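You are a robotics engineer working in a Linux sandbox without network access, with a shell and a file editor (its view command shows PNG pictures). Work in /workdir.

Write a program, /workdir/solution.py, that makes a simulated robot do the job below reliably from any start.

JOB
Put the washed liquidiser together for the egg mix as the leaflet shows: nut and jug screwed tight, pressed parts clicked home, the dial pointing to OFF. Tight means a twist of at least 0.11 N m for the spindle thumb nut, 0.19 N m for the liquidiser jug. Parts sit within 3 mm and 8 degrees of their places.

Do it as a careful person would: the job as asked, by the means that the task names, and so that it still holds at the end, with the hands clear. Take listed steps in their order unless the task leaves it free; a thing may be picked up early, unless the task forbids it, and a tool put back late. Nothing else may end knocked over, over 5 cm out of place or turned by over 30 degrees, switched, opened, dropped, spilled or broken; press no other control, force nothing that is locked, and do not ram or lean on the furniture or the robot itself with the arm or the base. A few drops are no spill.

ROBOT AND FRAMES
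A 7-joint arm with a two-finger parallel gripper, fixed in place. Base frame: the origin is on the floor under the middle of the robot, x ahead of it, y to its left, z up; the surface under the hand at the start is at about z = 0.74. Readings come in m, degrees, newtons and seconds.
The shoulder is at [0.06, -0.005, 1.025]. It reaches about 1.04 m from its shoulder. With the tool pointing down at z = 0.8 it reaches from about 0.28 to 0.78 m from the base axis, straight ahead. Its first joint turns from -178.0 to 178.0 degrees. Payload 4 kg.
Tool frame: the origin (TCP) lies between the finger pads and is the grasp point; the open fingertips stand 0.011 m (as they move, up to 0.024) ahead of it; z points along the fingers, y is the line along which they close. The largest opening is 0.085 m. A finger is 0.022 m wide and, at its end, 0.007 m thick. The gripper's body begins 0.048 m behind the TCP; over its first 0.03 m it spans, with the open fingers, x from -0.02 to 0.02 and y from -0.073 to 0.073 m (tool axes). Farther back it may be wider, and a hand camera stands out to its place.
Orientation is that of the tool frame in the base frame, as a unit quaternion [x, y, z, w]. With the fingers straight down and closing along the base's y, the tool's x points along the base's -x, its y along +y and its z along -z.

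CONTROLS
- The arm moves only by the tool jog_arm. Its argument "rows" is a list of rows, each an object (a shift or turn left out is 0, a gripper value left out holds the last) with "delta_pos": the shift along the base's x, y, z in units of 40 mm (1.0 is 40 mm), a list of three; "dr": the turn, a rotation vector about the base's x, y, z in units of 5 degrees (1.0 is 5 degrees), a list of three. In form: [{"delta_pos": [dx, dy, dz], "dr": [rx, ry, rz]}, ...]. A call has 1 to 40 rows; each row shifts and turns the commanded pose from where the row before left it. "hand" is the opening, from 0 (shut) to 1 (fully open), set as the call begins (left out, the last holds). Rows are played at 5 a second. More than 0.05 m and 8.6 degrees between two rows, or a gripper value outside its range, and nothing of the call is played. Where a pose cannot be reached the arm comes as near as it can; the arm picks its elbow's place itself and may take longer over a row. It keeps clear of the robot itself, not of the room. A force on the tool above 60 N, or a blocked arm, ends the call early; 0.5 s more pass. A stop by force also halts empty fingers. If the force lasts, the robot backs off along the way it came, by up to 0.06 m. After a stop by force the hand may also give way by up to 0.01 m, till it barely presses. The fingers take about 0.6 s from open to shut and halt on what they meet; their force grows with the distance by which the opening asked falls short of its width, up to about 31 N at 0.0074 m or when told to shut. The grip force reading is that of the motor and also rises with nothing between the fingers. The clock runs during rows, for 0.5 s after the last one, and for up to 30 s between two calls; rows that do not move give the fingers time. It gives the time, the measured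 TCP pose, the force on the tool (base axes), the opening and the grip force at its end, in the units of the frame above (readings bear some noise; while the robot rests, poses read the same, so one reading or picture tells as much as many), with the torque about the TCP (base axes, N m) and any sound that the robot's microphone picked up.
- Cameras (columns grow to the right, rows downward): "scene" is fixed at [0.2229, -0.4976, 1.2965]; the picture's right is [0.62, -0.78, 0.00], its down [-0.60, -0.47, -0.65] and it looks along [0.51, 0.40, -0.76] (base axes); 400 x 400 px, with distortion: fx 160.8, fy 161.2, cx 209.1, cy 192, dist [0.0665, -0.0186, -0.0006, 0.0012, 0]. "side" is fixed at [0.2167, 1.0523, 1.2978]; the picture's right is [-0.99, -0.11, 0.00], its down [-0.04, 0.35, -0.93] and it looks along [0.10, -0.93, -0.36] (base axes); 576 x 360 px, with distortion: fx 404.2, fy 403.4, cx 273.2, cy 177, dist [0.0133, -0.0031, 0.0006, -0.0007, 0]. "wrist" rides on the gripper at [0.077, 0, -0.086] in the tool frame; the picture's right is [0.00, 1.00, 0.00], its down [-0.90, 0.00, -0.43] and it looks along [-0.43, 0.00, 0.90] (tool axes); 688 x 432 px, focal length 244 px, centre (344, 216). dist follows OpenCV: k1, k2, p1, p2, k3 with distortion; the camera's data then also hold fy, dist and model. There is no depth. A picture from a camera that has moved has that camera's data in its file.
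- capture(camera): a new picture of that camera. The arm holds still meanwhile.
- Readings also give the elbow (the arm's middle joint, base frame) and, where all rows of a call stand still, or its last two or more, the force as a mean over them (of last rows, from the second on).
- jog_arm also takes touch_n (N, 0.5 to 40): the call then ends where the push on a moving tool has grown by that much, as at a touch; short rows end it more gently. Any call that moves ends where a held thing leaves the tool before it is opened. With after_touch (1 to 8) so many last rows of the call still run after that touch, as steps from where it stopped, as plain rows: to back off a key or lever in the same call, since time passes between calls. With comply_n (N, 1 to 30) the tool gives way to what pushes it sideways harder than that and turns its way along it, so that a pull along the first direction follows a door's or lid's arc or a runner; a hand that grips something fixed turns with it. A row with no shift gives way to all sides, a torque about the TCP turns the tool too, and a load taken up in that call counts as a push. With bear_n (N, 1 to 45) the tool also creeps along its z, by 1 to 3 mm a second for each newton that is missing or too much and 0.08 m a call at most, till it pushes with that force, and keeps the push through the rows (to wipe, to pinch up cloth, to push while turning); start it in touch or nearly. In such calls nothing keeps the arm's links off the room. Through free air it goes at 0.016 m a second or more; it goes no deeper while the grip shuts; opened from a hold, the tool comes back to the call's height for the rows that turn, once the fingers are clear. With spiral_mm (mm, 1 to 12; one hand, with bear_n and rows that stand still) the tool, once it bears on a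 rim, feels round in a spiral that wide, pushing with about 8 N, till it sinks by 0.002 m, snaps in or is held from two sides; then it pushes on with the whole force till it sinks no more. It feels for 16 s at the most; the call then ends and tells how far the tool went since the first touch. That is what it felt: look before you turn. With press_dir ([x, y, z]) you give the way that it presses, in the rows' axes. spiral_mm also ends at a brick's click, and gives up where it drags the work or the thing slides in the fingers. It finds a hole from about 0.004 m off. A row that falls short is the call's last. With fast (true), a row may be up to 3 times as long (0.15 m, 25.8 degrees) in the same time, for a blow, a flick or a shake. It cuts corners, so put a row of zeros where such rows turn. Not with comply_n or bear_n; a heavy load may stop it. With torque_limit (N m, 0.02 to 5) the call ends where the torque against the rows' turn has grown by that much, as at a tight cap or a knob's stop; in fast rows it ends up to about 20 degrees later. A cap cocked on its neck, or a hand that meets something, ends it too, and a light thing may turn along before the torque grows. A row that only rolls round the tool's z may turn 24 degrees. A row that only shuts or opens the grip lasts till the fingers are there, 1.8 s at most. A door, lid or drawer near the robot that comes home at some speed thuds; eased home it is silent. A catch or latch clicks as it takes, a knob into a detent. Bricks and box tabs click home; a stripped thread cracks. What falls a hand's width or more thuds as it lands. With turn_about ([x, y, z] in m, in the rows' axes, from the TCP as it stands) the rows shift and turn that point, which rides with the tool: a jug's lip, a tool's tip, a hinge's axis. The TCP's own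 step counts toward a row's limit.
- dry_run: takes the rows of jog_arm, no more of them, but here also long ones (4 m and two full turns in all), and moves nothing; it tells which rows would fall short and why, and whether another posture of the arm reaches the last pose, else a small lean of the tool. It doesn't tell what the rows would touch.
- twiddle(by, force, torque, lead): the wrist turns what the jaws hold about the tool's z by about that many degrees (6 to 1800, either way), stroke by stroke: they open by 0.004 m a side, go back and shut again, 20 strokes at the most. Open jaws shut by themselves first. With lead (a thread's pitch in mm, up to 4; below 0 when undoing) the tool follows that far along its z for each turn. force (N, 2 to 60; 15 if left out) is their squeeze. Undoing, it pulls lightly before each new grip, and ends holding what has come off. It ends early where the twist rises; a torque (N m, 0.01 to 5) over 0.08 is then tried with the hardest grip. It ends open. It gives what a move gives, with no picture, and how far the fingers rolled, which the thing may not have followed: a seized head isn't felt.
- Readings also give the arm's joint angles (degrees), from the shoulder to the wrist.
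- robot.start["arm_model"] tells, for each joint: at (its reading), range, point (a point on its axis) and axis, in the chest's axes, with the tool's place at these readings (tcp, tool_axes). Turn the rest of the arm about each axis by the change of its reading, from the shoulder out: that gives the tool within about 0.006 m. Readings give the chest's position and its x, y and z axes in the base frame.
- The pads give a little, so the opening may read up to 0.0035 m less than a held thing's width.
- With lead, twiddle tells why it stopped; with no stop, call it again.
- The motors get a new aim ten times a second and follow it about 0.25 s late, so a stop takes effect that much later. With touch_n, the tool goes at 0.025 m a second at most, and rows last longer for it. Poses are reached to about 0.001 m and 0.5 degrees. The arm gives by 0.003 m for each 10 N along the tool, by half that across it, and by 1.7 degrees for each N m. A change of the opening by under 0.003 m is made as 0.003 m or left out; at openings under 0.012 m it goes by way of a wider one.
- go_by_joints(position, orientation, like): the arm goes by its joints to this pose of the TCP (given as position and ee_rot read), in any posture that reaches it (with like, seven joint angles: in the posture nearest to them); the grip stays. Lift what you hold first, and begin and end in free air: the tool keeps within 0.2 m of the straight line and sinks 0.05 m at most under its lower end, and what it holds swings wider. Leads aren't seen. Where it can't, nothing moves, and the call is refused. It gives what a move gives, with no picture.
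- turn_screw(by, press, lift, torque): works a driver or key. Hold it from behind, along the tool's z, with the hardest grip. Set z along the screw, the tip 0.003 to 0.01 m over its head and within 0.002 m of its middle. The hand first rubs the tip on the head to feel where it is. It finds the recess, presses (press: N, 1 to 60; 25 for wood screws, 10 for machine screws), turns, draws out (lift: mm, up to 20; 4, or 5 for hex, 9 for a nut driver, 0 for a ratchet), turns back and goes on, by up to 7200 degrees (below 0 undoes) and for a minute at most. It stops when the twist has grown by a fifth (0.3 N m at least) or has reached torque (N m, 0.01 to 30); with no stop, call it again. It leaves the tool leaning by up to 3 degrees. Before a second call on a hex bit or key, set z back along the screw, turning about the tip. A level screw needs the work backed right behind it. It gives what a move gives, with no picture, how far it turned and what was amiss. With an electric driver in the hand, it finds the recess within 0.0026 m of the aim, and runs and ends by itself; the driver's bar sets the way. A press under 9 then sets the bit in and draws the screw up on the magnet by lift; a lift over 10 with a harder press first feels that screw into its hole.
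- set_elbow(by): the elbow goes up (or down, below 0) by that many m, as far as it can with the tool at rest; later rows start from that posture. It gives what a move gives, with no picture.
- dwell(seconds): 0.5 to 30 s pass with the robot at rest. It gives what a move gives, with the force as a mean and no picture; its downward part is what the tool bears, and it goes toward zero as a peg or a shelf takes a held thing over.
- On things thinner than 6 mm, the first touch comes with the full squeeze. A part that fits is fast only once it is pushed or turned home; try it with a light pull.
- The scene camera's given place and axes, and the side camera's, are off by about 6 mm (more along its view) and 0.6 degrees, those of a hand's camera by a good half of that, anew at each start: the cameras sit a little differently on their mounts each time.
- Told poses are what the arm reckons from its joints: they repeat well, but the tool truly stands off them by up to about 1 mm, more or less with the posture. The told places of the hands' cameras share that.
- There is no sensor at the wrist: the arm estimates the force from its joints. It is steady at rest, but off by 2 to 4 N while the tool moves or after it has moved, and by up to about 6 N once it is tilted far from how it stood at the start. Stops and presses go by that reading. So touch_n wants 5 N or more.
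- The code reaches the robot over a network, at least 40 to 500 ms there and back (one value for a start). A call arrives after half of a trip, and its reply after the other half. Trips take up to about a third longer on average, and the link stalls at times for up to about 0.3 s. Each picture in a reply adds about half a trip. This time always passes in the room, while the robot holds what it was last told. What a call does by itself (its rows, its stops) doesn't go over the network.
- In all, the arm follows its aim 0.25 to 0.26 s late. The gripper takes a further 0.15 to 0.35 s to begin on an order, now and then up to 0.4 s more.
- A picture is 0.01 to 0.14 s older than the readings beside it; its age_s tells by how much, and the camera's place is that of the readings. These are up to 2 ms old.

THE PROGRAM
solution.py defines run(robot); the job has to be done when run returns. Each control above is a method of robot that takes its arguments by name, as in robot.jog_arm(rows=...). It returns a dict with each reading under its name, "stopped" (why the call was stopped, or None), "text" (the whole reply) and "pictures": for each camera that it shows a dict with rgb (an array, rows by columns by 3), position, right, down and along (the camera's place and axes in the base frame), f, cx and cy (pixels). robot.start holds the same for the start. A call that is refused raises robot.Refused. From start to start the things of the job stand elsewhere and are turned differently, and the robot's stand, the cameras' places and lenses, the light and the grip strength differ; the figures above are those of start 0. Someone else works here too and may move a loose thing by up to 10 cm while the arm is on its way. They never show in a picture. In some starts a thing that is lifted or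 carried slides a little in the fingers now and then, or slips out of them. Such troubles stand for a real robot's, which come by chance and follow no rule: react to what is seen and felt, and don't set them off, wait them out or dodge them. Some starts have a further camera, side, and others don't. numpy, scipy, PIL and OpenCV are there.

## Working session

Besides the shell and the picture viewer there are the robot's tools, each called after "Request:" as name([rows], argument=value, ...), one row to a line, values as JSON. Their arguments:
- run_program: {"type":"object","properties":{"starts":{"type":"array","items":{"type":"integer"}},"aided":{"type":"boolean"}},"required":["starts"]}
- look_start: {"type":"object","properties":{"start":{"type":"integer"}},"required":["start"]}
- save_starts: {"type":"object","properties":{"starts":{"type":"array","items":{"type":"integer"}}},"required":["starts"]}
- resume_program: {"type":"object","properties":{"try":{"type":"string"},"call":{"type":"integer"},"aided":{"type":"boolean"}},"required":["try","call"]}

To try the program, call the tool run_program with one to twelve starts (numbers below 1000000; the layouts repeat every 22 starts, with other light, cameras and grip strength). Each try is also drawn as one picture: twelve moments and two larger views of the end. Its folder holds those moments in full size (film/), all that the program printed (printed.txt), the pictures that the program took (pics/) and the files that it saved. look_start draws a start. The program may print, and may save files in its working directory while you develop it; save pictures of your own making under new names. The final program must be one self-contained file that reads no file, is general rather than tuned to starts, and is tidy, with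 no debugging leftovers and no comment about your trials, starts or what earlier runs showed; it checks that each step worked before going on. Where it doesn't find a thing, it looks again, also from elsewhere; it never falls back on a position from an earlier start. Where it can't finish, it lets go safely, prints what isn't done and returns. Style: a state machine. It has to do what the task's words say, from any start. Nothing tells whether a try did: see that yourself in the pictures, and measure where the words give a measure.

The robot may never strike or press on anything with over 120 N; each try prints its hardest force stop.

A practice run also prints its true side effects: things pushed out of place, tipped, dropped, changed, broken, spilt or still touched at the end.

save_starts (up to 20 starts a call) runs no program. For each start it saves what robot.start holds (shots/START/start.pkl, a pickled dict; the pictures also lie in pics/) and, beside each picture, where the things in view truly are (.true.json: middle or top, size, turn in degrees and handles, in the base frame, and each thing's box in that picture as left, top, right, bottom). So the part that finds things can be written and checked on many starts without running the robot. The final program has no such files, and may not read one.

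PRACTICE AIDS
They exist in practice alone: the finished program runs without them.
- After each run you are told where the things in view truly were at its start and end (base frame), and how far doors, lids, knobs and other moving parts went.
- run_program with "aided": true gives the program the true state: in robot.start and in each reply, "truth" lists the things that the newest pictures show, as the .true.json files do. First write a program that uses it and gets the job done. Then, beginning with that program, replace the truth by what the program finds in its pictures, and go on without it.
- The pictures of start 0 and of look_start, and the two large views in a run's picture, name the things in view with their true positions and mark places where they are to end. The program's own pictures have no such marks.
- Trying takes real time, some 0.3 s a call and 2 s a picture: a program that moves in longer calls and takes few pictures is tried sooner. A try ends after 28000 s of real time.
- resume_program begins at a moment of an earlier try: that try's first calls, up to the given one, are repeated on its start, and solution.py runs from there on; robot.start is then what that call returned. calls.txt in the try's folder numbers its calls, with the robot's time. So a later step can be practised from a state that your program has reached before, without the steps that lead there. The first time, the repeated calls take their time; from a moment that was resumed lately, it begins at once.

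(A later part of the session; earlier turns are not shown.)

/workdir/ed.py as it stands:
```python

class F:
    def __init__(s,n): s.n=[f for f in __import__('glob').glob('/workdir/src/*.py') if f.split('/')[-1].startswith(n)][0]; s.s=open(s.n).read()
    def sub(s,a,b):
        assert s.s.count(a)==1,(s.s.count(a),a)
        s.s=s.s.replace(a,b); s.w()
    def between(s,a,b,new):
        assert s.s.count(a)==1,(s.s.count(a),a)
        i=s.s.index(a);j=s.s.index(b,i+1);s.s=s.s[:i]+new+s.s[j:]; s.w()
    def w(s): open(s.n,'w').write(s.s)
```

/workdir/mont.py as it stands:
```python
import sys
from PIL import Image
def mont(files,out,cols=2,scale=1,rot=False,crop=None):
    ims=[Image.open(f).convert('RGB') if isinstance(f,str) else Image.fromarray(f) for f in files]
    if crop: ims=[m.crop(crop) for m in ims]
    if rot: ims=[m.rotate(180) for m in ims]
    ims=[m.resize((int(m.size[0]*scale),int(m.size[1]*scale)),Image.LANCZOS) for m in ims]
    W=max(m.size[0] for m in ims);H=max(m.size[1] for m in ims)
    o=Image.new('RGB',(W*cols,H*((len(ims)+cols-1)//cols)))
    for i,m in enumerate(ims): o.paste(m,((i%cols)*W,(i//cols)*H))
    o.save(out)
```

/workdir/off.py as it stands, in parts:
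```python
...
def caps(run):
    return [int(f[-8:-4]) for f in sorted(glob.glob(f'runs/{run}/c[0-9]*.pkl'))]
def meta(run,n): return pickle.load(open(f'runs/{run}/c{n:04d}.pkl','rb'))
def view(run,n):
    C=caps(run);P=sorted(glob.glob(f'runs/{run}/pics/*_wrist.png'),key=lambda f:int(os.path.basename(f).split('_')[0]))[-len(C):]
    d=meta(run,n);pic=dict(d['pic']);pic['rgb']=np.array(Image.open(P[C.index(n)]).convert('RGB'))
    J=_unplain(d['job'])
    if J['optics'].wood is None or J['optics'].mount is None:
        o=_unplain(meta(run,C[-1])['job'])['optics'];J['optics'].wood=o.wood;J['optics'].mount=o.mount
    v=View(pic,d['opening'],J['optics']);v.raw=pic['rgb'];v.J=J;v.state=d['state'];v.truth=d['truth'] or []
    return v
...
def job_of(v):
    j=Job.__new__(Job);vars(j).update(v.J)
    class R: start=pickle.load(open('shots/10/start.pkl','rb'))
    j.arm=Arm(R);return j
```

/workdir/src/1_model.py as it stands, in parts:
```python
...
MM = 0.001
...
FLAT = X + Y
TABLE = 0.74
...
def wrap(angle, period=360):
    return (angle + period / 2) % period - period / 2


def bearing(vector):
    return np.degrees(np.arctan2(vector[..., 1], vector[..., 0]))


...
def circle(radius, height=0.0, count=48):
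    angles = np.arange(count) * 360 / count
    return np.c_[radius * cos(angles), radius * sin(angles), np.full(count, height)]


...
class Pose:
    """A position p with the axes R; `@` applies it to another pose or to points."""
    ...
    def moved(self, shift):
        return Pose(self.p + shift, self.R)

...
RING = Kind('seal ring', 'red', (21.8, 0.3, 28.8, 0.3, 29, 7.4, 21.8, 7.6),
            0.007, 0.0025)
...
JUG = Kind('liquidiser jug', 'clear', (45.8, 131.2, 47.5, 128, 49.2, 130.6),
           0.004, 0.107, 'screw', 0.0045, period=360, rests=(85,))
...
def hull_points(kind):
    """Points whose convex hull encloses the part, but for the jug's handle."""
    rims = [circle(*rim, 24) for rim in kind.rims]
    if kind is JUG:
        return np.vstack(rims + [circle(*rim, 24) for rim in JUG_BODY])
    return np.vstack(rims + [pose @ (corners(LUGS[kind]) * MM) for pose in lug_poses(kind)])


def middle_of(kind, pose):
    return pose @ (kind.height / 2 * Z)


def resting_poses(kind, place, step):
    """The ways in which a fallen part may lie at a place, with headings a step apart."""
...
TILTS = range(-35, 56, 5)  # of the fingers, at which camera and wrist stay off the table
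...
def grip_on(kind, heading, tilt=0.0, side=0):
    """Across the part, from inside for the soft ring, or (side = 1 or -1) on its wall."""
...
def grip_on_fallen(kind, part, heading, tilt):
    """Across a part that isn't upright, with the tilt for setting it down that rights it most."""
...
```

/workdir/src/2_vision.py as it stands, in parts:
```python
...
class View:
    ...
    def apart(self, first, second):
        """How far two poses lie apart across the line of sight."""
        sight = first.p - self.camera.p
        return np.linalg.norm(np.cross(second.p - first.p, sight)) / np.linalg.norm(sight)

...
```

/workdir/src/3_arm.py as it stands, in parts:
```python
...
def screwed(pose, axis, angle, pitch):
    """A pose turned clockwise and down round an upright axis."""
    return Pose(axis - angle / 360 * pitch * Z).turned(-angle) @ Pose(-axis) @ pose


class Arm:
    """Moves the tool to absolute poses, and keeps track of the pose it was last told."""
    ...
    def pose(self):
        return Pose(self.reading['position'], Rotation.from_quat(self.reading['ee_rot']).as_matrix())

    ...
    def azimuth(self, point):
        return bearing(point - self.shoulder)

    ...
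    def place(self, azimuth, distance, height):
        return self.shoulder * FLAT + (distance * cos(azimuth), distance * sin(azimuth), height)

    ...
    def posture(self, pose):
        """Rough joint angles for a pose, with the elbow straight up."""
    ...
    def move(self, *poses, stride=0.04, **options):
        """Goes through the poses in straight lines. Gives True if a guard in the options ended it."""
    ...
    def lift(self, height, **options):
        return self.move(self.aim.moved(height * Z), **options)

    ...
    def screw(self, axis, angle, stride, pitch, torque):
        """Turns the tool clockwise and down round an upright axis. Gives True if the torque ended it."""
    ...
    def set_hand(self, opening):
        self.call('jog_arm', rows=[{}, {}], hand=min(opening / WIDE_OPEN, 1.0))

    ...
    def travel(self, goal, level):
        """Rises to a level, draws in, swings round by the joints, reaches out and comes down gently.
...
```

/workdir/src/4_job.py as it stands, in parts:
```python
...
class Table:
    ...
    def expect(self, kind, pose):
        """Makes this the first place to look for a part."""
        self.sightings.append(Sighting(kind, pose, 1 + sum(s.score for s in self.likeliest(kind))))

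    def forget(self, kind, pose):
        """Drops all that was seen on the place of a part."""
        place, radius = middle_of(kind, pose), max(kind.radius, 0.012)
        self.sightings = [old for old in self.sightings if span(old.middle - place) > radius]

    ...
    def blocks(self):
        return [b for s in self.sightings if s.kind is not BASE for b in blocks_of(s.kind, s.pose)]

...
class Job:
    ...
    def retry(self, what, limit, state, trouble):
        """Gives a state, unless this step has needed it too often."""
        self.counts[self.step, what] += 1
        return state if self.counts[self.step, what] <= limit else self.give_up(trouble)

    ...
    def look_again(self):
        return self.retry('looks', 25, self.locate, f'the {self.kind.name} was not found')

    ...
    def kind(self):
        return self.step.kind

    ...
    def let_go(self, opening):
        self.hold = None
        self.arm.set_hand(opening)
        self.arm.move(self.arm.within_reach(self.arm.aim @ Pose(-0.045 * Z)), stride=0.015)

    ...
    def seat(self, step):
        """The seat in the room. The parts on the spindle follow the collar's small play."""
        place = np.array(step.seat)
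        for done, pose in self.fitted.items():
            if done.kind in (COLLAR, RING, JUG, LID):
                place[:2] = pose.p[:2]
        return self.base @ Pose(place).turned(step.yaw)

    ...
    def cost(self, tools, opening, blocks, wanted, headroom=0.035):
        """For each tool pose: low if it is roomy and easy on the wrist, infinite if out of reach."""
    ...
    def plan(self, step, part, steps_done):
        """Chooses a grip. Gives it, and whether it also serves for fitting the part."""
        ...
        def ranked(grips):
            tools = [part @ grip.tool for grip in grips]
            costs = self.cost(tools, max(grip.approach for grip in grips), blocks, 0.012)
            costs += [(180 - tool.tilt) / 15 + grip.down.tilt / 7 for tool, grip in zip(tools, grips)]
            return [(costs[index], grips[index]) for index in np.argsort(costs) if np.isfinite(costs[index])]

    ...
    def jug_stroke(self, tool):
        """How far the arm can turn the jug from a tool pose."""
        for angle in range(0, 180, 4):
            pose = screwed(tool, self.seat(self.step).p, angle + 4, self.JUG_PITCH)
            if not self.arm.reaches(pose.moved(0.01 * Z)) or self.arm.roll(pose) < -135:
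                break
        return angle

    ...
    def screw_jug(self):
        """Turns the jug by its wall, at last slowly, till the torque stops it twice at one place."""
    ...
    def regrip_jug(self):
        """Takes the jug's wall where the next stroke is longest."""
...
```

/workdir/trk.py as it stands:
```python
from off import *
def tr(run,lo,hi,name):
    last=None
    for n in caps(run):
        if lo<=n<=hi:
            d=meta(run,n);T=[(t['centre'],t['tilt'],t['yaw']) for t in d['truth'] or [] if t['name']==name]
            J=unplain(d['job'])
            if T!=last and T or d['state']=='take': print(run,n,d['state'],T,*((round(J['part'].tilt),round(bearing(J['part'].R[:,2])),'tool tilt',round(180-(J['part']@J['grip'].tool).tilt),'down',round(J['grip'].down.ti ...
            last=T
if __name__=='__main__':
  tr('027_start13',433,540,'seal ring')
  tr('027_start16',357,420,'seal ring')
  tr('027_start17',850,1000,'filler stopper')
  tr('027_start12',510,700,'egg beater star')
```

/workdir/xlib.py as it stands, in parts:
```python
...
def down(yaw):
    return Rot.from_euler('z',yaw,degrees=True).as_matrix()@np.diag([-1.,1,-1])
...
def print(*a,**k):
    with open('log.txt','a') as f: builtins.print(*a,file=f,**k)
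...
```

Request:
run_program(starts=[50,56,49], aided=true)

```text
start 50: the program ran to its end; ended at 119 s after 93 calls; force stops 0; side effects: none; picture: runs/034_start50/film.png
truly, at the start (base frame, m): liquidiser base middle [0.571, 0.088, 0.798], turned -10.0 degrees; jug collar middle [0.667, 0.329, 0.765], turned -45.0 degrees; seal ring middle [0.4, 0.23, 0.744], turned 42.0 degrees; frothing disc middle [0.518, 0.456, 0.746], turned 146.0 degrees; egg beater star middle [0.609, 0.585, 0.746], turned 13.0 degrees; drive gear middle [0.711, 0.04, 0.746], turned 26.0 degrees; rubber buffer middle [0.721, 0.463, 0.746], turned -117.0 degrees; rubber buffer middle [0.466, 0.239, 0.746], turned 98.0 degrees; spindle thumb nut middle [0.411, 0.377, 0.748], turned 177.0 degrees; liquidiser jug middle [0.644, -0.202, 0.806], turned 6.0 degrees; jug lid middle [0.479, -0.281, 0.754], turned -111.0 degrees; filler stopper middle [0.581, -0.11, 0.752], turned -170.0 degrees; speed dial middle [0.448, -0.067, 0.749], turned 47.0 degrees; pulse button middle [0.693, -0.338, 0.747], turned 76.0 degrees
truly, at the end (base frame, m): liquidiser base middle [0.571, 0.088, 0.798], turned -10.0 degrees; jug collar middle [0.667, 0.329, 0.765], turned -45.0 degrees; seal ring middle [0.4, 0.23, 0.744], turned 42.0 degrees; frothing disc middle [0.518, 0.456, 0.746], turned 146.0 degrees; egg beater star middle [0.608, 0.588, 0.746], turned 23.0 degrees; rubber buffer middle [0.721, 0.463, 0.746], turned -117.0 degrees; spindle thumb nut middle [0.411, 0.377, 0.748], turned 177.0 degrees; liquidiser jug middle [0.644, -0.202, 0.806], turned 6.0 degrees; jug lid middle [0.479, -0.281, 0.754], turned -111.0 degrees; filler stopper middle [0.581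, -0.11, 0.752], turned -170.0 degrees; speed dial middle [0.448, -0.067, 0.749], turned 47.0 degrees; leaflet middle [0.876, 0.261, 0.873], turned -84.0 degrees
15 0.0065 w 0.0155 0.0155 dz 0.0 df 0.0 [0.608, 0.585, 0.756] 1
15 0.0055 w 0.0155 0.0155 dz 0.0 df 0.0 [0.609, 0.585, 0.757] 0
15 0.0045 w 0.0155 0.0155 dz -0.3 df -0.1 [0.609, 0.585, 0.756] 0
20 0.0065 w 0.0147 0.0147 dz 1.1 df 0.2 [0.609, 0.585, 0.756] 1
20 0.0055 w 0.0147 0.0147 dz 1.2 df -0.3 [0.609, 0.586, 0.757] 0
20 0.0045 w 0.0147 0.0147 dz 0.4 df 0.5 [0.608, 0.586, 0.757] 1
35 0.0065 w 0.0147 0.0147 dz 0.2 df 0.9 [0.609, 0.586, 0.757] 1
35 0.0055 w 0.0147 0.0147 dz -0.2 df 0.0 [0.608, 0.587, 0.757] 0
35 0.0045 w 0.0147 0.0147 dz 0.5 df 0.0 [0.608, 0.587, 0.756] 1

start 56: the program ran to its end; ended at 155 s after 122 calls; force stops 0; side effects: none; picture: runs/034_start56/film.png
truly, at the start (base frame, m): liquidiser base middle [0.498, -0.079, 0.798], turned -90.0 degrees; jug collar middle [0.673, 0.093, 0.765], turned 103.0 degrees; seal ring middle [0.308, 0.305, 0.744], turned 24.0 degrees; frothing disc middle [0.381, 0.202, 0.746], turned 130.0 degrees; egg beater star middle [0.617, 0.27, 0.746], turned -75.0 degrees; drive gear middle [0.49, 0.133, 0.746], turned -25.0 degrees; rubber buffer middle [0.736, 0.391, 0.746], turned -62.0 degrees; rubber buffer middle [0.453, 0.041, 0.746], turned -89.0 degrees; liquidiser jug middle [0.805, -0.195, 0.806], turned 177.0 degrees; jug lid middle [0.655, -0.368, 0.754], turned -118.0 degrees; filler stopper middle [0.637, -0.117, 0.752], turned -34.0 degrees; speed dial middle [0.538, -0.445, 0.749], turned 11.0 degrees; pulse button middle [0.659, -0.263, 0.747], turned -38.0 degrees
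truly, at the end (base frame, m): liquidiser base middle [0.498, -0.079, 0.798], turned -90.0 degrees; jug collar middle [0.673, 0.093, 0.765], turned 103.0 degrees; seal ring middle [0.308, 0.305, 0.744], turned 24.0 degrees; frothing disc middle [0.381, 0.202, 0.746], turned 130.0 degrees; egg beater star middle [0.616, 0.275, 0.746], turned -82.0 degrees; drive gear middle [0.49, 0.133, 0.746], turned -25.0 degrees; rubber buffer middle [0.736, 0.391, 0.746], turned -62.0 degrees; rubber buffer middle [0.625, 0.397, 0.746], turned 85.0 degrees; rubber buffer middle [0.555, 0.477, 0.746], turned -178.0 degrees; liquidiser jug middle [0.805, -0.195, 0.806], turned 177.0 degrees; jug lid middle [0.655, -0.368, 0.754], turned -118.0 degrees; filler stopper middle [0.637, -0.117, 0.752], turned -34.0 degrees; speed dial middle [0.538, -0.445, 0.749], turned 11.0 degrees; leaflet middle [0.876, 0.16, 0.873], turned -89.0 degrees
blades 5.1 [1.5, 0.0, 1.7]
hub 12.5 [1.0, -0.6, 1.0]
table -0.1 [1.5, -0.1, 2.3]
blades far 5.0 [2.2, -1.3, 1.1]
0 0.0065 w 0.0155 0.0155 dz -0.2 df -0.2 [0.618, 0.27, 0.757] 0
0 0.0055 w 0.0155 0.0155 dz 0.0 df 0.3 [0.617, 0.27, 0.757] 0
0 0.0045 w 0.0155 0.0155 dz 0.1 df 0.1 [0.617, 0.27, 0.757] 0
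10 0.0065 w 0.0155 0.0155 dz 0.4 df 0.2 [0.617, 0.27, 0.757] 0
10 0.0055 w 0.0155 0.0155 dz 0.6 df 0.6 [0.617, 0.272, 0.756] 1
10 0.0045 w 0.0155 0.0155 dz 0.9 df 0.2 [0.617, 0.272, 0.757] 0
25 0.0065 w 0.0152 0.0152 dz 0.9 df 0.2 [0.617, 0.274, 0.757] 1
25 0.0055 w 0.0152 0.0152 dz 0.4 df 0.5 [0.616, 0.274, 0.757] 1
25 0.0045 w 0.0152 0.0152 dz 0.4 df 1.0 [0.616, 0.275, 0.757] 1

start 49: the program ran to its end; ended at 159 s after 122 calls; force stops 0; side effects: none; picture: runs/034_start49/film.png
truly, at the start (base frame, m): liquidiser base middle [0.597, -0.141, 0.798], turned -86.0 degrees; jug collar middle [0.565, 0.282, 0.765], turned -49.0 degrees; seal ring middle [0.649, 0.485, 0.744], turned 67.0 degrees; frothing disc middle [0.524, 0.092, 0.746], turned 22.0 degrees; egg beater star middle [0.693, 0.018, 0.746], turned -131.0 degrees; drive gear middle [0.462, -0.023, 0.746], turned -120.0 degrees; rubber buffer middle [0.449, 0.043, 0.746], turned 54.0 degrees; rubber buffer middle [0.335, 0.227, 0.746], turned -79.0 degrees; rubber buffer middle [0.594, 0.083, 0.746], turned 19.0 degrees; rubber buffer middle [0.67, 0.21, 0.746], turned -176.0 degrees; spindle thumb nut middle [0.473, 0.418, 0.748], turned -90.0 degrees; liquidiser jug middle [0.6, -0.337, 0.806], turned -124.0 degrees; jug lid middle [0.425, -0.505, 0.754], turned 43.0 degrees; filler stopper middle [0.409, -0.017, 0.752], turned 85.0 degrees; speed dial middle [0.439, -0.225, 0.749], turned -106.0 degrees; pulse button middle [0.437, -0.073, 0.747], turned 155.0 degrees
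truly, at the end (base frame, m): liquidiser base middle [0.597, -0.141, 0.798], turned -86.0 degrees; jug collar middle [0.565, 0.282, 0.765], turned -49.0 degrees; seal ring middle [0.649, 0.485, 0.744], turned 67.0 degrees; frothing disc middle [0.524, 0.092, 0.746], turned 22.0 degrees; egg beater star middle [0.697, 0.027, 0.746], turned -130.0 degrees; rubber buffer middle [0.67, 0.21, 0.746], turned -176.0 degrees; spindle thumb nut middle [0.473, 0.418, 0.748], turned -90.0 degrees; liquidiser jug middle [0.6, -0.337, 0.806], turned -124.0 degrees; jug lid middle [0.425, -0.505, 0.754], turned 43.0 degrees; filler stopper middle [0.409, -0.017, 0.752], turned 85.0 degrees; speed dial middle [0.439, -0.225, 0.749], turned -106.0 degrees; leaflet middle [0.864, 0.141, 0.873], turned -88.0 degrees
blades 4.9 [-0.5, -1.0, 2.2]
hub 13.1 [-1.0, -0.6, 1.8]
table 0.2 [0.2, -0.1, 0.9]
blades far 5.1 [0.8, -0.4, 1.7]
0 0.0065 w 0.0159 0.0159 dz -0.4 df 1.0 [0.695, 0.019, 0.757] 0
0 0.0055 w 0.0159 0.0159 dz 0.3 df 0.4 [0.696, 0.02, 0.756] 1
0 0.0045 w 0.0159 0.0159 dz 0.4 df 0.5 [0.696, 0.021, 0.756] 0
10 0.0065 w 0.0159 0.0159 dz 0.8 df 0.4 [0.695, 0.022, 0.756] 1
10 0.0055 w 0.0159 0.0159 dz 0.7 df 0.9 [0.696, 0.023, 0.756] 1
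10 0.0045 w 0.0159 0.0159 dz 0.1 df 0.7 [0.697, 0.024, 0.757] 0
25 0.0065 w 0.0159 0.0159 dz 0.4 df 0.2 [0.696, 0.025, 0.756] 0
25 0.0055 w 0.0159 0.0159 dz 0.2 df 0.3 [0.696, 0.026, 0.757] 0
25 0.0045 w 0.0159 0.0159 dz 0.3 df 0.3 [0.697, 0.027, 0.757] 0
```

```bash
cd /workdir && python - <<'E'
from ed import F
F('1').sub("0.016, 0.008, period=60","0.016, 0.006, period=60")
E
python -c "
from trk import *
tr('032_start46',260,345,'seal ring')
tr('032_start49',290,400,'seal ring')
"; awk '/STATE take ring/,/STATE survey/' runs/032_start46/log.txt | cut -c1-170 | head -36
```

```text
032_start46 263 check [([0.609, 0.322, 0.744], 0, 107.0)]
032_start46 275 take [([0.609, 0.322, 0.744], 0, 107.0)] 0 0 tool tilt 0 down 0 0.03
032_start46 282 line_up [([0.612, 0.318, 0.744], 0, 103.0)]
032_start46 329 take [([0.612, 0.318, 0.744], 0, 103.0)] 0 0 tool tilt 0 down 0 0.03
032_start46 336 line_up [([0.676, -0.182, 0.899], 0, 57.0)]
032_start46 345 check [([0.676, -0.183, 0.847], 0, 58.0)]
032_start49 294 check [([0.649, 0.485, 0.744], 0, 67.0)]
032_start49 306 take [([0.649, 0.485, 0.744], 0, 67.0)] 0 0 tool tilt 10 down 0 0.007
032_start49 318 locate [([0.566, 0.338, 0.744], 180, 153.0)]
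032_start49 330 take [([0.566, 0.338, 0.744], 180, 153.0)] 0 0 tool tilt 0 down 0 0.03
032_start49 337 line_up [([0.567, 0.335, 0.744], 180, 153.0)]
032_start49 384 take [([0.567, 0.335, 0.744], 180, 153.0)] 0 0 tool tilt 0 down 0 0.03
032_start49 391 line_up [([0.628, -0.138, 0.898], 180, 107.0)]
032_start49 400 check [([0.628, -0.139, 0.847], 180, 107.0)]
STATE take ring call 274 real 770 cpu 130
   fit 275 ring 0.15 shift [-0.3  0.1] err [-0.1  0.5  0. ] yaw 0.0 tilt 0
     . 276 jog {'hand': 0.353} t 614.5 [0.609, 0.3229, 0.7659] F [-1.3, -1.2, 0.2] w 0.0309 0.2 j [30, 60, -2, 60, 2, 60, 2]
     . 277 jog {} t 615.8 [0.6089, 0.3227, 0.7964] F [1.0, 0.1, -1.4] w 0.0309 0.1 j [30, 58, 0, 59, 0, 63, 2]
STATE line_up ring call 277 real 773 cpu 130
     . 278 jog {} t 617.9 [0.5769, 0.3036, 0.943] F [0.2, -2.0, 1.6] w 0.03 0.1 j [30, 44, 0, 60, 0, 76, 2]
     . 279 go_ {} t 620.8 [0.6354, -0.1697, 0.9423] F [-2.8, -0.8, 1.7] w 0.03 0.0 j [-16, 44, 0, 59, -1, 76, -1]
     . 280 jog {} t 621.8 [0.6754, -0.1812, 0.9424] F [-3.5, -1.6, -1.1] w 0.03 0.2 j [-16, 52, 1, 45, -1, 84, -1]
     . 281 jog {'touch_n': 12} t 623.4 [0.675, -0.1815, 0.9203] F [-0.1, 0.5, 1.2] w 0.03 0.0 j [-16, 52, 1, 48, -1, 80, -1]
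   fit 282 base 0.18 shift [ 0.1 -0.1] err [-0.3  0.6  0. ] yaw -0.1 tilt 0
   fit 282 ring 0.02 shift [-7.7 -3.1] err [ 207.8 -457.7  154.1] yaw 0.0 tilt 0
STATE put_down ring call 282 real 779 cpu 130
     . 283 jog {} t 627.2 [0.5734, -0.1511, 0.9414] F [-0.4, -0.3, 0.3] w 0.03 0.0 j [-16, 35, 0, 76, 0, 68, -1]
     . 284 go_ {} t 629.6 [0.5107, -0.2895, 0.9427] F [-0.7, -0.7, -0.5] w 0.03 0.1 j [-33, 35, 0, 76, 0, 68, -2]
     . 285 jog {} t 630.4 [0.5107, -0.2896, 0.9427] F [-0.8, -0.7, -0.5] w 0.03 0.0 j [-33, 35, 0, 76, 0, 68, -2]
     . 286 jog {'touch_n': 12} t 637.1 [0.5101, -0.2892, 0.791] F [-1.3, -0.5, 1.8] w 0.03 0.0 j [-33, 46, 0, 86, 0, 47, -2]
     . 287 jog {'touch_n': 5} t 639.6 [0.5103, -0.2896, 0.7638] F [-1.2, -1.9, 3.2] w 0.03 0.1 j [-33, 49, 0, 87, 0, 44, -2] stopped in row 9: touch
     . 288 jog {'hand': 0.141} t 641.0 [0.5107, -0.2894, 0.7645] F [1.8, 0.5, 3.4] w 0.012 0.1 j [-33, 49, 0, 87, 0, 44, -2]
     . 289 jog {} t 642.5 [0.5103, -0.2891, 0.8088] F [-1.3, 0.1, -1.8] w 0.012 0.1 j [-32, 45, 0, 86, 0, 49, -2]
STATE locate ring call 289 real 790 cpu 131
     . 290 jog {} t 644.7 [0.5099, -0.2908, 0.9396] F [-0.6, -1.0, 1.2] w 0.012 0.1 j [-32, 36, 1, 77, 0, 68, -1]
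     . 291 jog {'hand': 1.0} t 646.3 [0.5104, -0.2903, 0.9395] F [0.9, -1.2, 0.7] w 0.0849 0.2 j [-32, 36, 1, 77, 0, 68, -2]
     . 292 jog {} t 647.7 [0.4689, -0.2628, 0.9398] F [-0.1, -1.3, 1.0] w 0.0849 0.0 j [-32, 29, 1, 88, 0, 63, -2]
     . 293 go_ {} t 648.6 [0.469, -0.2639, 0.9398] F [-0.7, -0.9, -0.3] w 0.0849 0.0 j [-33, 29, 0, 88, 0, 63, 0]
     . 294 jog {} t 649.9 [0.4692, -0.264, 0.9394] F [-0.7, -1.7, 1.1] w 0.0849 0.0 j [-33, 20, 0, 106, 0, 38, 0]
     . 295 jog {'touch_n': 12} t 650.7 [0.4691, -0.264, 0.9395] F [-0.7, -1.5, 1.1] w 0.0849 0.1 j [-33, 20, 0, 106, 0, 38, 0]
STATE locate ring call 296 real 805 cpu 136
STATE survey ring call 296 real 805 cpu 136
STATE take ring call 328 real 893 cpu 168
   fit 329 ring 0.15 shift [-0.3 -0.4] err [-0.3  0.5 -0.3] yaw 0.0 tilt 0
     . 330 jog {'hand': 0.353} t 740.9 [0.6122, 0.3186, 0.7663] F [-1.5, -1.1, 1.9] w 0.03 0.1 j [30, 60, 0, 60, 0, 60, 0]
     . 331 jog {} t 742.2 [0.6117, 0.3188, 0.7949] F [0.2, -1.2, -1.0] w 0.0297 0.1 j [30, 58, 0, 59, 0, 63, 0]
STATE line_up ring call 331 real 896 cpu 168
     . 332 jog {} t 744.2 [0.5789, 0.2997, 0.9422] F [1.0, -0.7, 1.1] w 0.0297 0.1 j [29, 44, -1, 60, 1, 76, 0]
     . 333 go_ {} t 747.2 [0.6357, -0.1698, 0.9421] F [-0.2, -0.1, 1.7] w 0.0297 0.0 j [-16, 45, 1, 59, 0, 77, -1]
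     . 334 jog {} t 749.1 [0.676, -0.1815, 0.9421] F [-0.4, 0.0, -0.7] w 0.0297 0.1 j [-16, 52, 1, 44, -1, 84, -1]
```

```bash
cd /workdir && cat src/1_model.py src/2_vision.py src/3_arm.py > solution.py; cat >> solution.py <<'E'
def run(robot):
    arm=Arm(robot)
    def ring(o): return [t for t in o['truth'] if 'ring' in t['name']][0]
    def now(): 
        t=ring(robot.capture(camera='wrist'));return Pose([*t['centre'][:2],TABLE]),t
    t=ring(robot.start);p=Pose([*t['centre'][:2],TABLE]);az=arm.azimuth(p.p)
    for w in (0.027,0.028,0.029,0.030,0.030,0.031,0.032,0.033,0.035,0.038):
        g=grip_on(RING,az);arm.set_hand(g.approach)
        tool=p@g.tool
        if arm.aim.p[2]>0.9: arm.travel(tool.moved(0.02*Z),0.94)
        else: arm.move(tool.moved(0.02*Z))
        arm.move(tool,stride=0.004,touch_n=7)
        arm.set_hand(w);w1=arm.opening,arm.reading['grip_force']
        try:
            arm.lift(0.03,stride=0.015);arm.lift(0.12);arm.lift(-0.14);q,t=now();w2=arm.opening,arm.reading['grip_force'];arm.lift(-0.009,stride=0.005)
        except Slipped: w2=0
        arm.set_hand(g.approach);arm.lift(0.02);p,_=now()
        print(w,'w',w1,w2,t['centre'],t['size'],t['tilt'])
E
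```

```text
(no output)
```

Request:
run_program(starts=[46,51], aided=true)

```text
start 46: the program ran to its end; ended at 156 s after 123 calls; force stops 0; side effects: none; picture: runs/035_start46/film.png
truly, at the start (base frame, m): liquidiser base middle [0.645, -0.177, 0.798], turned -98.0 degrees; jug collar middle [0.6, 0.165, 0.765], turned 44.0 degrees; seal ring middle [0.609, 0.322, 0.744], turned 107.0 degrees; frothing disc middle [0.594, 0.037, 0.746], turned 39.0 degrees; egg beater star middle [0.68, 0.417, 0.746], turned 62.0 degrees; drive gear middle [0.712, -0.045, 0.746], turned -129.0 degrees; rubber buffer middle [0.585, -0.042, 0.746], turned -148.0 degrees; rubber buffer middle [0.758, -0.072, 0.746], turned -24.0 degrees; rubber buffer middle [0.531, 0.305, 0.746], turned 178.0 degrees; rubber buffer middle [0.724, 0.141, 0.746], turned -177.0 degrees; spindle thumb nut middle [0.783, 0.325, 0.748], turned -159.0 degrees; liquidiser jug middle [0.704, -0.345, 0.806], turned -94.0 degrees; jug lid middle [0.435, -0.57, 0.754], turned 165.0 degrees; filler stopper middle [0.838, -0.183, 0.752], turned 32.0 degrees; speed dial middle [0.437, -0.272, 0.749], turned 73.0 degrees; pulse button middle [0.384, -0.321, 0.747], turned 104.0 degrees
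truly, at the end (base frame, m): liquidiser base middle [0.645, -0.177, 0.798], turned -98.0 degrees; jug collar middle [0.6, 0.165, 0.765], turned 44.0 degrees; seal ring middle [0.611, 0.321, 0.744], turned 101.0 degrees; frothing disc middle [0.594, 0.037, 0.746], turned 39.0 degrees; egg beater star middle [0.68, 0.417, 0.746], turned 62.0 degrees; rubber buffer middle [0.585, -0.042, 0.746], turned -148.0 degrees; rubber buffer middle [0.724, 0.141, 0.746], turned -177.0 degrees; spindle thumb nut middle [0.783, 0.325, 0.748], turned -159.0 degrees; liquidiser jug middle [0.704, -0.345, 0.806], turned -94.0 degrees; jug lid middle [0.435, -0.57, 0.754], turned 165.0 degrees; filler stopper middle [0.838, -0.183, 0.752], turned 32.0 degrees; speed dial middle [0.437, -0.272, 0.749], turned 73.0 degrees; leaflet middle [0.93, 0.144, 0.873], turned -93.0 degrees
0.027 w (0.0267, 0.1) (0.0267, 0.0) [0.609, 0.322, 0.754] [0.058, 0.058, 0.008] 0
0.028 w (0.0273, 0.0) (0.0273, 0.1) [0.609, 0.321, 0.753] [0.058, 0.058, 0.008] 0
0.029 w (0.0285, 0.0) (0.0285, 0.0) [0.61, 0.321, 0.754] [0.058, 0.058, 0.008] 0
0.03 w (0.03, 0.1) (0.03, 0.0) [0.61, 0.32, 0.755] [0.058, 0.058, 0.008] 0
0.03 w (0.0297, 0.0) (0.0297, 0.1) [0.61, 0.321, 0.755] [0.058, 0.058, 0.008] 0
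0.031 w (0.0321, 0.0) (0.0321, 0.0) [0.61, 0.321, 0.755] [0.058, 0.058, 0.008] 1
0.032 w (0.0333, 0.2) (0.0333, 0.0) [0.61, 0.32, 0.753] [0.058, 0.058, 0.008] 1
0.033 w (0.0336, 0.0) (0.0336, 0.1) [0.61, 0.321, 0.754] [0.058, 0.058, 0.008] 1
0.035 w (0.0363, 0.1) (0.0363, 0.0) [0.611, 0.321, 0.755] [0.058, 0.058, 0.008] 2
0.038 w (0.0399, 0.0) (0.0396, 0.2) [0.611, 0.321, 0.755] [0.058, 0.058, 0.008] 0

start 51: the program ran to its end; ended at 140 s after 123 calls; force stops 0; side effects: none; picture: runs/035_start51/film.png
truly, at the start (base frame, m): liquidiser base middle [0.349, -0.531, 0.798], turned -154.0 degrees; jug collar middle [0.583, -0.311, 0.765], turned -4.0 degrees; seal ring middle [0.575, -0.088, 0.744], turned -147.0 degrees; frothing disc middle [0.396, -0.241, 0.746], turned 154.0 degrees; egg beater star middle [0.7, -0.197, 0.746], turned -131.0 degrees; drive gear middle [0.409, -0.32, 0.746], turned 109.0 degrees; rubber buffer middle [0.4, -0.404, 0.746], turned 29.0 degrees; rubber buffer middle [0.441, -0.284, 0.746], turned 90.0 degrees; rubber buffer middle [0.447, -0.35, 0.746], turned 98.0 degrees; rubber buffer middle [0.494, -0.116, 0.746], turned 6.0 degrees; spindle thumb nut middle [0.484, -0.436, 0.748], turned -159.0 degrees; liquidiser jug middle [0.421, -0.775, 0.806], turned -141.0 degrees; jug lid middle [0.098, -0.476, 0.754], turned 99.0 degrees; filler stopper middle [0.231, -0.652, 0.752], turned 97.0 degrees; speed dial middle [0.108, -0.74, 0.749], turned 28.0 degrees; pulse button middle [0.34, -0.728, 0.747], turned -162.0 degrees
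truly, at the end (base frame, m): liquidiser base middle [0.349, -0.531, 0.798], turned -154.0 degrees; jug collar middle [0.583, -0.311, 0.765], turned -4.0 degrees; seal ring middle [0.575, -0.089, 0.744], turned -146.0 degrees; frothing disc middle [0.396, -0.241, 0.746], turned 154.0 degrees; egg beater star middle [0.7, -0.197, 0.746], turned -131.0 degrees; drive gear middle [0.409, -0.32, 0.746], turned 109.0 degrees; rubber buffer middle [0.441, -0.284, 0.746], turned 90.0 degrees; rubber buffer middle [0.447, -0.35, 0.746], turned 98.0 degrees; spindle thumb nut middle [0.484, -0.436, 0.748], turned -159.0 degrees; liquidiser jug middle [0.421, -0.775, 0.806], turned -141.0 degrees; jug lid middle [0.098, -0.476, 0.754], turned 99.0 degrees; filler stopper middle [0.231, -0.652, 0.752], turned 97.0 degrees; speed dial middle [0.108, -0.74, 0.749], turned 28.0 degrees; pulse button middle [0.34, -0.728, 0.747], turned -162.0 degrees; leaflet middle [0.802, -0.473, 0.873], turned -146.0 degrees
0.027 w (0.0258, 0.1) (0.0258, 0.1) [0.575, -0.088, 0.754] [0.058, 0.058, 0.008] 0
0.028 w (0.0277, 0.0) (0.0277, 0.1) [0.575, -0.088, 0.754] [0.058, 0.058, 0.008] 1
0.029 w (0.0293, 0.1) (0.0296, 0.0) [0.575, -0.088, 0.755] [0.058, 0.058, 0.008] 0
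0.03 w (0.0304, 0.1) (0.0304, 0.1) [0.574, -0.088, 0.755] [0.058, 0.058, 0.008] 0
0.03 w (0.03, 0.1) (0.03, 0.1) [0.575, -0.088, 0.755] [0.058, 0.058, 0.008] 1
0.031 w (0.0308, 0.1) (0.0312, 0.1) [0.575, -0.088, 0.754] [0.058, 0.058, 0.008] 0
0.032 w (0.0323, 0.1) (0.0323, 0.1) [0.575, -0.088, 0.754] [0.058, 0.058, 0.008] 0
0.033 w (0.0334, 0.0) (0.0334, 0.0) [0.575, -0.088, 0.754] [0.058, 0.058, 0.008] 0
0.035 w (0.0361, 0.1) (0.0361, 0.0) [0.575, -0.088, 0.755] [0.058, 0.058, 0.008] 0
0.038 w (0.0395, 0.0) (0.0395, 0.1) [0.575, -0.088, 0.755] [0.058, 0.058, 0.008] 0
```

```bash
cd /workdir; awk '/STATE line_up jug/,/STATE choose jug/' runs/032_start49/log.txt | grep -E "STATE|torque|fit|touch_n': 5|hand': 0.0" | sed 's/j \[.*\]//; s/the torque against.*/TORQUE/' | cut -c1-170; python -c "
from trk import *
tr('032_start49',500,640,'liquidiser jug');tr('032_start49',0,640,'liquidiser base')
" | grep -v take
```

```text
STATE line_up jug call 518 real 1369 cpu 256 turned 0
   fit 523 base 0.29 shift [-0.  -0.6] err [-0.4 -0.6  0. ] yaw -0.1 tilt 0
   fit 523 jug 0.09 shift [-0.3  0. ] err [-1.1 -1.1  1. ] yaw -0.1 tilt 0
STATE insert jug call 524 real 1375 cpu 256 turned 0
     . 526 jog {'touch_n': 5} t 1309.9 [0.625, -0.0918, 0.9879] F [-1.0, 1.8, -0.5] w 0.0043 25.2  stopped in row 14: touch
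STATE screw_jug jug call 526 real 1378 cpu 256 turned 0
     . 527 jog {'torque_limit': 0.3} t 1318.4 [0.6509, -0.1814, 0.9875] F [0.2, -0.4, -2.9] w 0.0043 25.1 
STATE regrip_jug jug call 529 real 1392 cpu 256 turned 156
     . 536 jog {'hand': 0.0} t 1342.5 [0.582, -0.1296, 0.9868] F [-0.7, 1.1, 0.9] w 0.0043 24.9 
STATE screw_jug jug call 536 real 1401 cpu 257 turned 156
     . 537 jog {'torque_limit': 0.3} t 1351.7 [0.6744, -0.1296, 0.987] F [-1.0, 0.4, 0.5] w 0.0043 24.9 
     . 538 jog {'torque_limit': 0.3} t 1356.2 [0.6729, -0.1557, 0.9857] F [-0.1, 0.7, -0.6] w 0.0043 25.3  stopped in row 9: the torque grew by the amount asked; the comm
     . 539 jog {'torque_limit': 0.3} t 1358.6 [0.6714, -0.1592, 0.9861] F [-0.3, 0.3, -0.4] w 0.0043 24.5 
     . 540 jog {'torque_limit': 0.3} t 1368.7 [0.662, -0.1733, 0.9859] F [-0.9, 1.2, 1.1] w 0.0057 27.0  stopped in row 33: the torque grew by the amount asked; the comma
     . 541 jog {'torque_limit': 0.3} t 1371.5 [0.66, -0.1746, 0.9856] F [1.1, 2.6, -1.1] w 0.0065 27.6 
STATE regrip_jug jug call 543 real 1444 cpu 257 turned 372
     . 550 jog {'hand': 0.0} t 1395.2 [0.5817, -0.1286, 0.9843] F [0.6, 0.1, 1.5] w 0.0043 25.2 
STATE screw_jug jug call 550 real 1454 cpu 257 turned 372
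     . 551 jog {'torque_limit': 0.3} t 1397.8 [0.5828, -0.1244, 0.9847] F [-0.8, -0.4, 1.3] w 0.0043 25.3  stopped in row 9: the torque grew by the amount asked; the comm
     . 552 jog {'torque_limit': 0.3} t 1400.5 [0.5835, -0.1222, 0.985] F [-3.2, -2.6, 2.8] w 0.0051 26.0 
     . 553 jog {'torque_limit': 0.3} t 1404.6 [0.5864, -0.1163, 0.9866] F [-2.2, 0.3, 1.7] w 0.0073 27.1  stopped in row 15: the torque grew by the amount asked; the comm
STATE regrip_jug jug call 555 real 1471 cpu 257 turned 389
     . 562 jog {'hand': 0.0} t 1418.2 [0.582, -0.1275, 0.9839] F [-1.2, 0.0, 1.4] w 0.0041 24.7 
STATE screw_jug jug call 562 real 1476 cpu 258 turned 389
     . 563 jog {'torque_limit': 0.3} t 1421.5 [0.5825, -0.1245, 0.9842] F [-0.3, -0.9, 0.9] w 0.0049 26.0  stopped in row 8: the torque grew by the amount asked; the comm
     . 564 jog {'torque_limit': 0.3} t 1423.8 [0.5828, -0.123, 0.9843] F [-2.2, -1.8, -0.3] w 0.0057 27.3 
     . 565 jog {'torque_limit': 0.3} t 1433.5 [0.5897, -0.1083, 0.9877] F [-2.5, -0.7, 0.2] w 0.0108 27.8  stopped in row 34: the torque grew by the amount asked; the com
STATE regrip_jug jug call 567 real 1505 cpu 258 turned 417
     . 574 jog {'hand': 0.0} t 1447.7 [0.5811, -0.1286, 0.9841] F [-2.6, 0.9, 0.7] w 0.0035 24.5 
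STATE screw_jug jug call 574 real 1511 cpu 258 turned 417
     . 575 jog {'torque_limit': 0.3} t 1449.1 [0.581, -0.1278, 0.9837] F [-2.7, 1.3, -0.1] w 0.0035 23.9  stopped in row 3: the torque grew by the amount asked; the comma
STATE release jug call 575 real 1512 cpu 258 touch 0.8 turned 417
STATE check jug call 577 real 1514 cpu 258 turned 417
   fit 579 base 0.31 shift [3.  2.7] err [0.5 0.6 0. ] yaw 2.1 tilt 0
   fit 579 jug 0.15 shift [0.1 0.2] err [-0.7  0.3 -0.2] yaw -52.1 tilt 0
STATE choose jug call 579 real 1515 cpu 258 turned 417
032_start49 504 locate [([0.6, -0.337, 0.806], 0, -124.0)]
032_start49 523 line_up [([0.63, -0.155, 0.966], 0, -86.0)]
032_start49 579 check [([0.626, -0.153, 0.918], 0, -91.0)]
032_start49 607 check [([0.626, -0.154, 0.918], 0, -91.0)]
032_start49 5 survey [([0.597, -0.141, 0.798], 0, -86.0)]
032_start49 579 check [([0.595, -0.136, 0.798], 0, -91.0)]
```

```bash
cd /workdir && for r in runs/02[5-9]_* runs/03[12]_*; do [ -f $r/log.txt ] && grep -q torque_limit $r/log.txt && echo -n "${r:5}: " && grep -E "torque_limit|STATE (regrip_jug|release jug)" $r/log.txt | python -c "
import sys,re
o=[]
for l in sys.stdin:
    if l.startswith('STATE'): o.append('['+l.split()[-1]+']')
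    else:
        m=re.search(r'row (\d+)',l);w=re.search(r' w (\S+)',l).group(1)
        o.append(('S'+m.group(1) if m else '-')+f'({float(w)*1000:.1f})')
print(*o)"; done; grep -h "fit .* jug" runs/032*/log.txt runs/028*/log.txt | grep -v "tilt 8" | tail -12 | cut -c1-100
```

```text
025_start21: -(4.4) [152] -(3.2) -(3.2) S29(3.2) S4(3.2) [364]
025_start4: -(4.0) [108] -(3.2) -(3.2) [340] -(4.5) -(5.6) S5(6.4) [369]
025_start9: -(3.5) [16] -(4.3) [148] -(4.3) [272] S3(4.1) -(4.1) -(4.1) S35(4.3) S4(4.3) [367]
027_start16: -(4.3) [20] -(4.0) -(4.0) [180] -(3.6) -(3.6) [343] S12(4.3) -(4.3) S27(6.3) [369] S6(4.3) S4(4.3) [372]
027_start17: -(3.9) [120] S4(4.4) -(4.4) -(4.4) -(4.4) -(4.4) [347] S14(4.4) S3(4.4) [356]
028_start0: -(3.2) [16] -(4.0) [164] -(4.5) [316] -(3.2) S29(3.2) S3(3.2) [363]
028_start1: -(4.4) -(4.4) [188] S39(3.7) -(3.7) S9(3.7) -(3.7) S15(3.7) S3(3.7) [363]
028_start18: -(4.1) [64] -(3.5) -(3.5) [239] -(3.5) S28(3.5) -(4.9) S30(9.9) [384] S4(3.5) S4(3.5) [386]
028_start2: -(3.6) [32] -(4.0) [164] -(4.4) [316] -(3.6) S28(3.6) S3(3.6) [361]
028_start3: -(3.5) [56] -(4.3) -(4.3) [272] -(3.2) S26(3.2) S3(3.2) [359]
029_start10: -(4.1) [16] -(4.1) [124] -(3.2) [244] -(4.3) S27(4.3) [361] S19(6.7) [372] S10(5.1) S4(5.1) [378]
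031_start19: -(3.6) [48] -(3.6) -(3.6) [264] -(3.2) S11(3.2) -(3.2) S15(3.2) S4(3.2) [362]
032_start46: -(3.6) [32] -(3.9) [164] -(4.5) [312] S9(3.6) -(3.3) S23(3.6) S3(3.6) [360]
032_start49: -(4.3) [156] -(4.3) S9(4.3) -(4.3) S33(5.7) -(6.5) [372] S9(4.3) -(5.1) S15(7.3) [389] S8(4.9) -(5.7) S34(10.8) [417] S3(3.5) [417]
032_start50: -(3.2) [92] -(4.4) -(4.4) [307] -(3.6) S34(3.6) S4(4.0) [366]
032_start52: S11(4.4) -(4.4) -(4.4) [137] -(3.6) [285] -(3.6) S25(3.6) S3(3.6) [361]
032_start56: -(4.5) -(4.5) [168] -(4.0) -(4.0) S21(4.5) -(4.5) S7(4.7) -(5.5) S18(8.0) [378] S9(4.5) S5(4.5) S4(4.5) [385]
032_start57: -(3.1) [60] -(4.5) [208] -(3.1) -(3.1) [351] -(8.1) [375] S9(3.9) S6(4.5) [380]
   fit 537 jug 0.12 shift [ 3.  -1.2] err [0. 0. 0.] yaw 1.0 tilt 0
   fit 544 jug 0.21 shift [ 0.1 -0.2] err [0.7 3.  0. ] yaw 1.0 tilt 0
   fit 551 jug 0.12 shift [ 2.7 -0.7] err [-0.2  0.1  0. ] yaw 1.0 tilt 0
   fit 558 jug 0.21 shift [0. 0.] err [0.9 2.8 0. ] yaw 1.0 tilt 0
   fit 565 jug 0.11 shift [ 2.5 -0.7] err [-0.2  0.3  0. ] yaw 1.0 tilt 0
   fit 572 jug 0.21 shift [ 0.1 -0.1] err [0.9 3.1 0. ] yaw 1.0 tilt 0
   fit 579 jug 0.12 shift [ 2.7 -0.6] err [-0.4  0.3  0. ] yaw 1.0 tilt 0
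   fit 586 jug 0.21 shift [0. 0.] err [0.9 2.9 0. ] yaw 1.0 tilt 0
   fit 593 jug 0.12 shift [ 2.8 -0.8] err [-0.1  0.2  0. ] yaw 1.0 tilt 0
   fit 600 jug 0.21 shift [ 0.1 -0.1] err [0.8 2.9 0. ] yaw 1.0 tilt 0
   fit 607 jug 0.12 shift [ 2.8 -0.8] err [-0.1  0.1  0. ] yaw 1.0 tilt 0
   fit 614 jug 0.21 shift [-0.  -0.1] err [1.  2.9 0. ] yaw 1.0 tilt 0
```

```bash
cd /workdir && cat > t.py <<'E'
from ed import F
f=F('4')
f.between("    def screw_jug(self):","    def regrip_jug(self):",'''    def screw_jug(self):
        """Turns the jug by its wall, at last slowly, till the torque stops it twice at one place
        or begins to prise the fingers apart."""
        stopped, opening = False, self.arm.opening
        while stroke := self.jug_stroke(self.arm.aim):
            left = self.JUG_RUN - self.turned
            angle, stride = (4, 0.7) if stopped else (min(left, 156), 4) if left > 4 else (max(left + 23, 8), 0.7)
            before = self.arm.pose
            try:
                stopped = self.arm.screw(self.seat(self.step).p, min(angle, stroke), stride,
                                         self.JUG_PITCH, self.JUG_TORQUE)
            finally:
                angle = (before.yaw - self.arm.pose.yaw + 90) % 360 - 90
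                self.turned += angle
                self.part = screwed(self.part, self.part.p, angle, self.JUG_PITCH)
            if stopped and angle < 1.5 or self.arm.opening > opening + 0.6 * MM:
                if self.turned > self.JUG_RUN:
                    return self.release
                break
        self.let_go(self.grip.release)
        return self.retry('strokes', 15, self.regrip_jug, 'the jug did not come tight')

''')
f.sub('''            return self.look_again()
        return self.retry('searches', self.SEARCHES, self.survey, f'the {self.kind.name} was not found')
''','''            return self.look_again()
        if self.kind is JUG or self.counts[self.step, 'searches']:
            self.table.fallen.add(self.kind)
        return self.retry('searches', self.SEARCHES, self.survey, f'the {self.kind.name} was not found')
''')
f.sub("SEARCHES = 3 ","SEARCHES = 4 ")
f.sub('''            self.table.fallen.add(self.kind)
            return self.put_down
        # One view''','''            self.table.fallen.add(self.kind)
            if not held:
                self.table.expect(self.kind, self.part)
            return self.put_down
        # One view''')
f.between("        if part.tilt > 10 and kind is JUG:","        elif part.tilt > 10:",'''        if part.tilt > 10 and kind is JUG:  # if its mouth is out of reach, it is first turned round by its neck
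            top = bearing(part.R[:, 2])
            by_neck = ranked([grip_on_fallen(kind, part, *way) for tilt in range(0, 45, 5)
                              for way in ((top, tilt), (top + 180, -tilt))])
            direct = []
            indirect = ranked(righting_grips(kind, part)) + [(cost + 10, grip) for cost, grip in by_neck]
''')
f.sub('''        top = bearing(grip.down.R[:, 2])
        righting = [grip_on_fallen(kind, grip.down, *way) for way in ((top, TILTS[0]), (top + 180, TILTS[-1]))]
''','')
f.sub("for way in righting], 0)","for way in righting_grips(kind, grip.down)], 0)")
f=F('1')
f.sub('''    points = hull_points(kind)
    body = part @ points
''','''    points = circle(*JUG_NECK) if kind is JUG else hull_points(kind)
    body = part @ points
''')
f.sub("np.vstack([points, tool @ corners","np.vstack([hull_points(kind), tool @ corners")
f.sub('''def block(pose''','''def righting_grips(kind, part):
    """The grips with which a part on its side can be stood up; for the jug, on the upper side of its rim."""
    if kind is JUG:
        upper = bearing(part.R[2])
        return [grip_on(JUG, upper + aside - 90 * side, tilt, side)
                for aside, tilt, side in product(range(-60, 70, 20), range(-40, 50, 20), (1, -1))]
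    top = bearing(part.R[:, 2])
    return [grip_on_fallen(kind, part, *way) for way in ((top, TILTS[0]), (top + 180, TILTS[-1]))]


def block(pose''')
f.sub("JUG_BODY = (0.029, 0), (0.04, 0.045)  # radius and height; only the jug's rim shows clear edges\n","JUG_BODY = (0.029, 0), (0.04, 0.045)  # radius and height; only the jug's rim shows clear edges\nJUG_NECK = 0.029, 0.01\n")
E
python t.py; cat > t.py <<'E'
from off import *
r='029_start10'
for n in caps(r):
    d=meta(r,n)
    if d['state']=='take':
        v=view(r,n);j=job_of(v);break
t=j.part@j.grip.tool;print(n,j.part.p,j.part.tilt,bearing(j.part.R[:,2]),j.arm.azimuth(j.part.p),'tool',t.p,t.R,j.arm.posture(t))
j.table.forget(JUG,j.part)
mid=middle_of(JUG,j.part)*FLAT+TABLE*Z
for dist in (0.45,0.6,0.75,0.85):
  p=j.arm.place(-20,dist,TABLE);o=[]
  for part in resting_poses(JUG,p,30)[1:]:
    t0=time.time();g,f=j.plan(j.step,part,j.fitted)
    if g:
        t=part@g.tool;o.append(f"{wrap(bearing(part.R[:,2])+20):.0f}:{'N' if g.down.tilt>45 else 'W'}{180-t.tilt:.0f}/{j.cost([t],g.approach,j.table.blocks(),.012)[0]:.0f}")
    else: o.append(f"{wrap(bearing(part.R[:,2])+20):.0f}:--")
  print(dist,*o,round(time.time()-t0,1))
E
python t.py
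```

```text
580 [ 0.319 -0.609  0.778] 85.0 124.6405522250858 -66.97518209265557 tool [ 0.275 -0.482  0.822] [[ 0.039 -0.784  0.62 ]
 [-0.816 -0.383 -0.433]
 [ 0.577 -0.489 -0.654]] [-86.23618162185424, 43.0343838797115, 0.0, 125.68378008228589, 0.0, -24.585484851923127, 22.292284491873033]
0.45 20:N0/0 50:W49/0 80:W49/0 110:W49/0 140:W49/0 170:W70/0 -160:W58/0 -130:W49/0 -100:W49/0 -70:W49/0 -40:W49/0 -10:N0/0 0.8
0.6 20:N0/0 50:N0/0 80:W49/0 110:W49/0 140:W49/0 170:W49/0 -160:W49/0 -130:W49/0 -100:W49/0 -70:W49/0 -40:N0/0 -10:N0/0 0.7
0.75 20:N0/0 50:N5/0 80:W70/0 110:W49/0 140:W49/0 170:W49/0 -160:W49/0 -130:W49/0 -100:W49/0 -70:N15/0 -40:N0/0 -10:N0/0 0.8
0.85 20:N20/0 50:N35/0 80:-- 110:W58/0 140:W49/0 170:W49/0 -160:W49/0 -130:W49/0 -100:W70/0 -70:-- -40:N25/0 -10:N15/0 0.8
```

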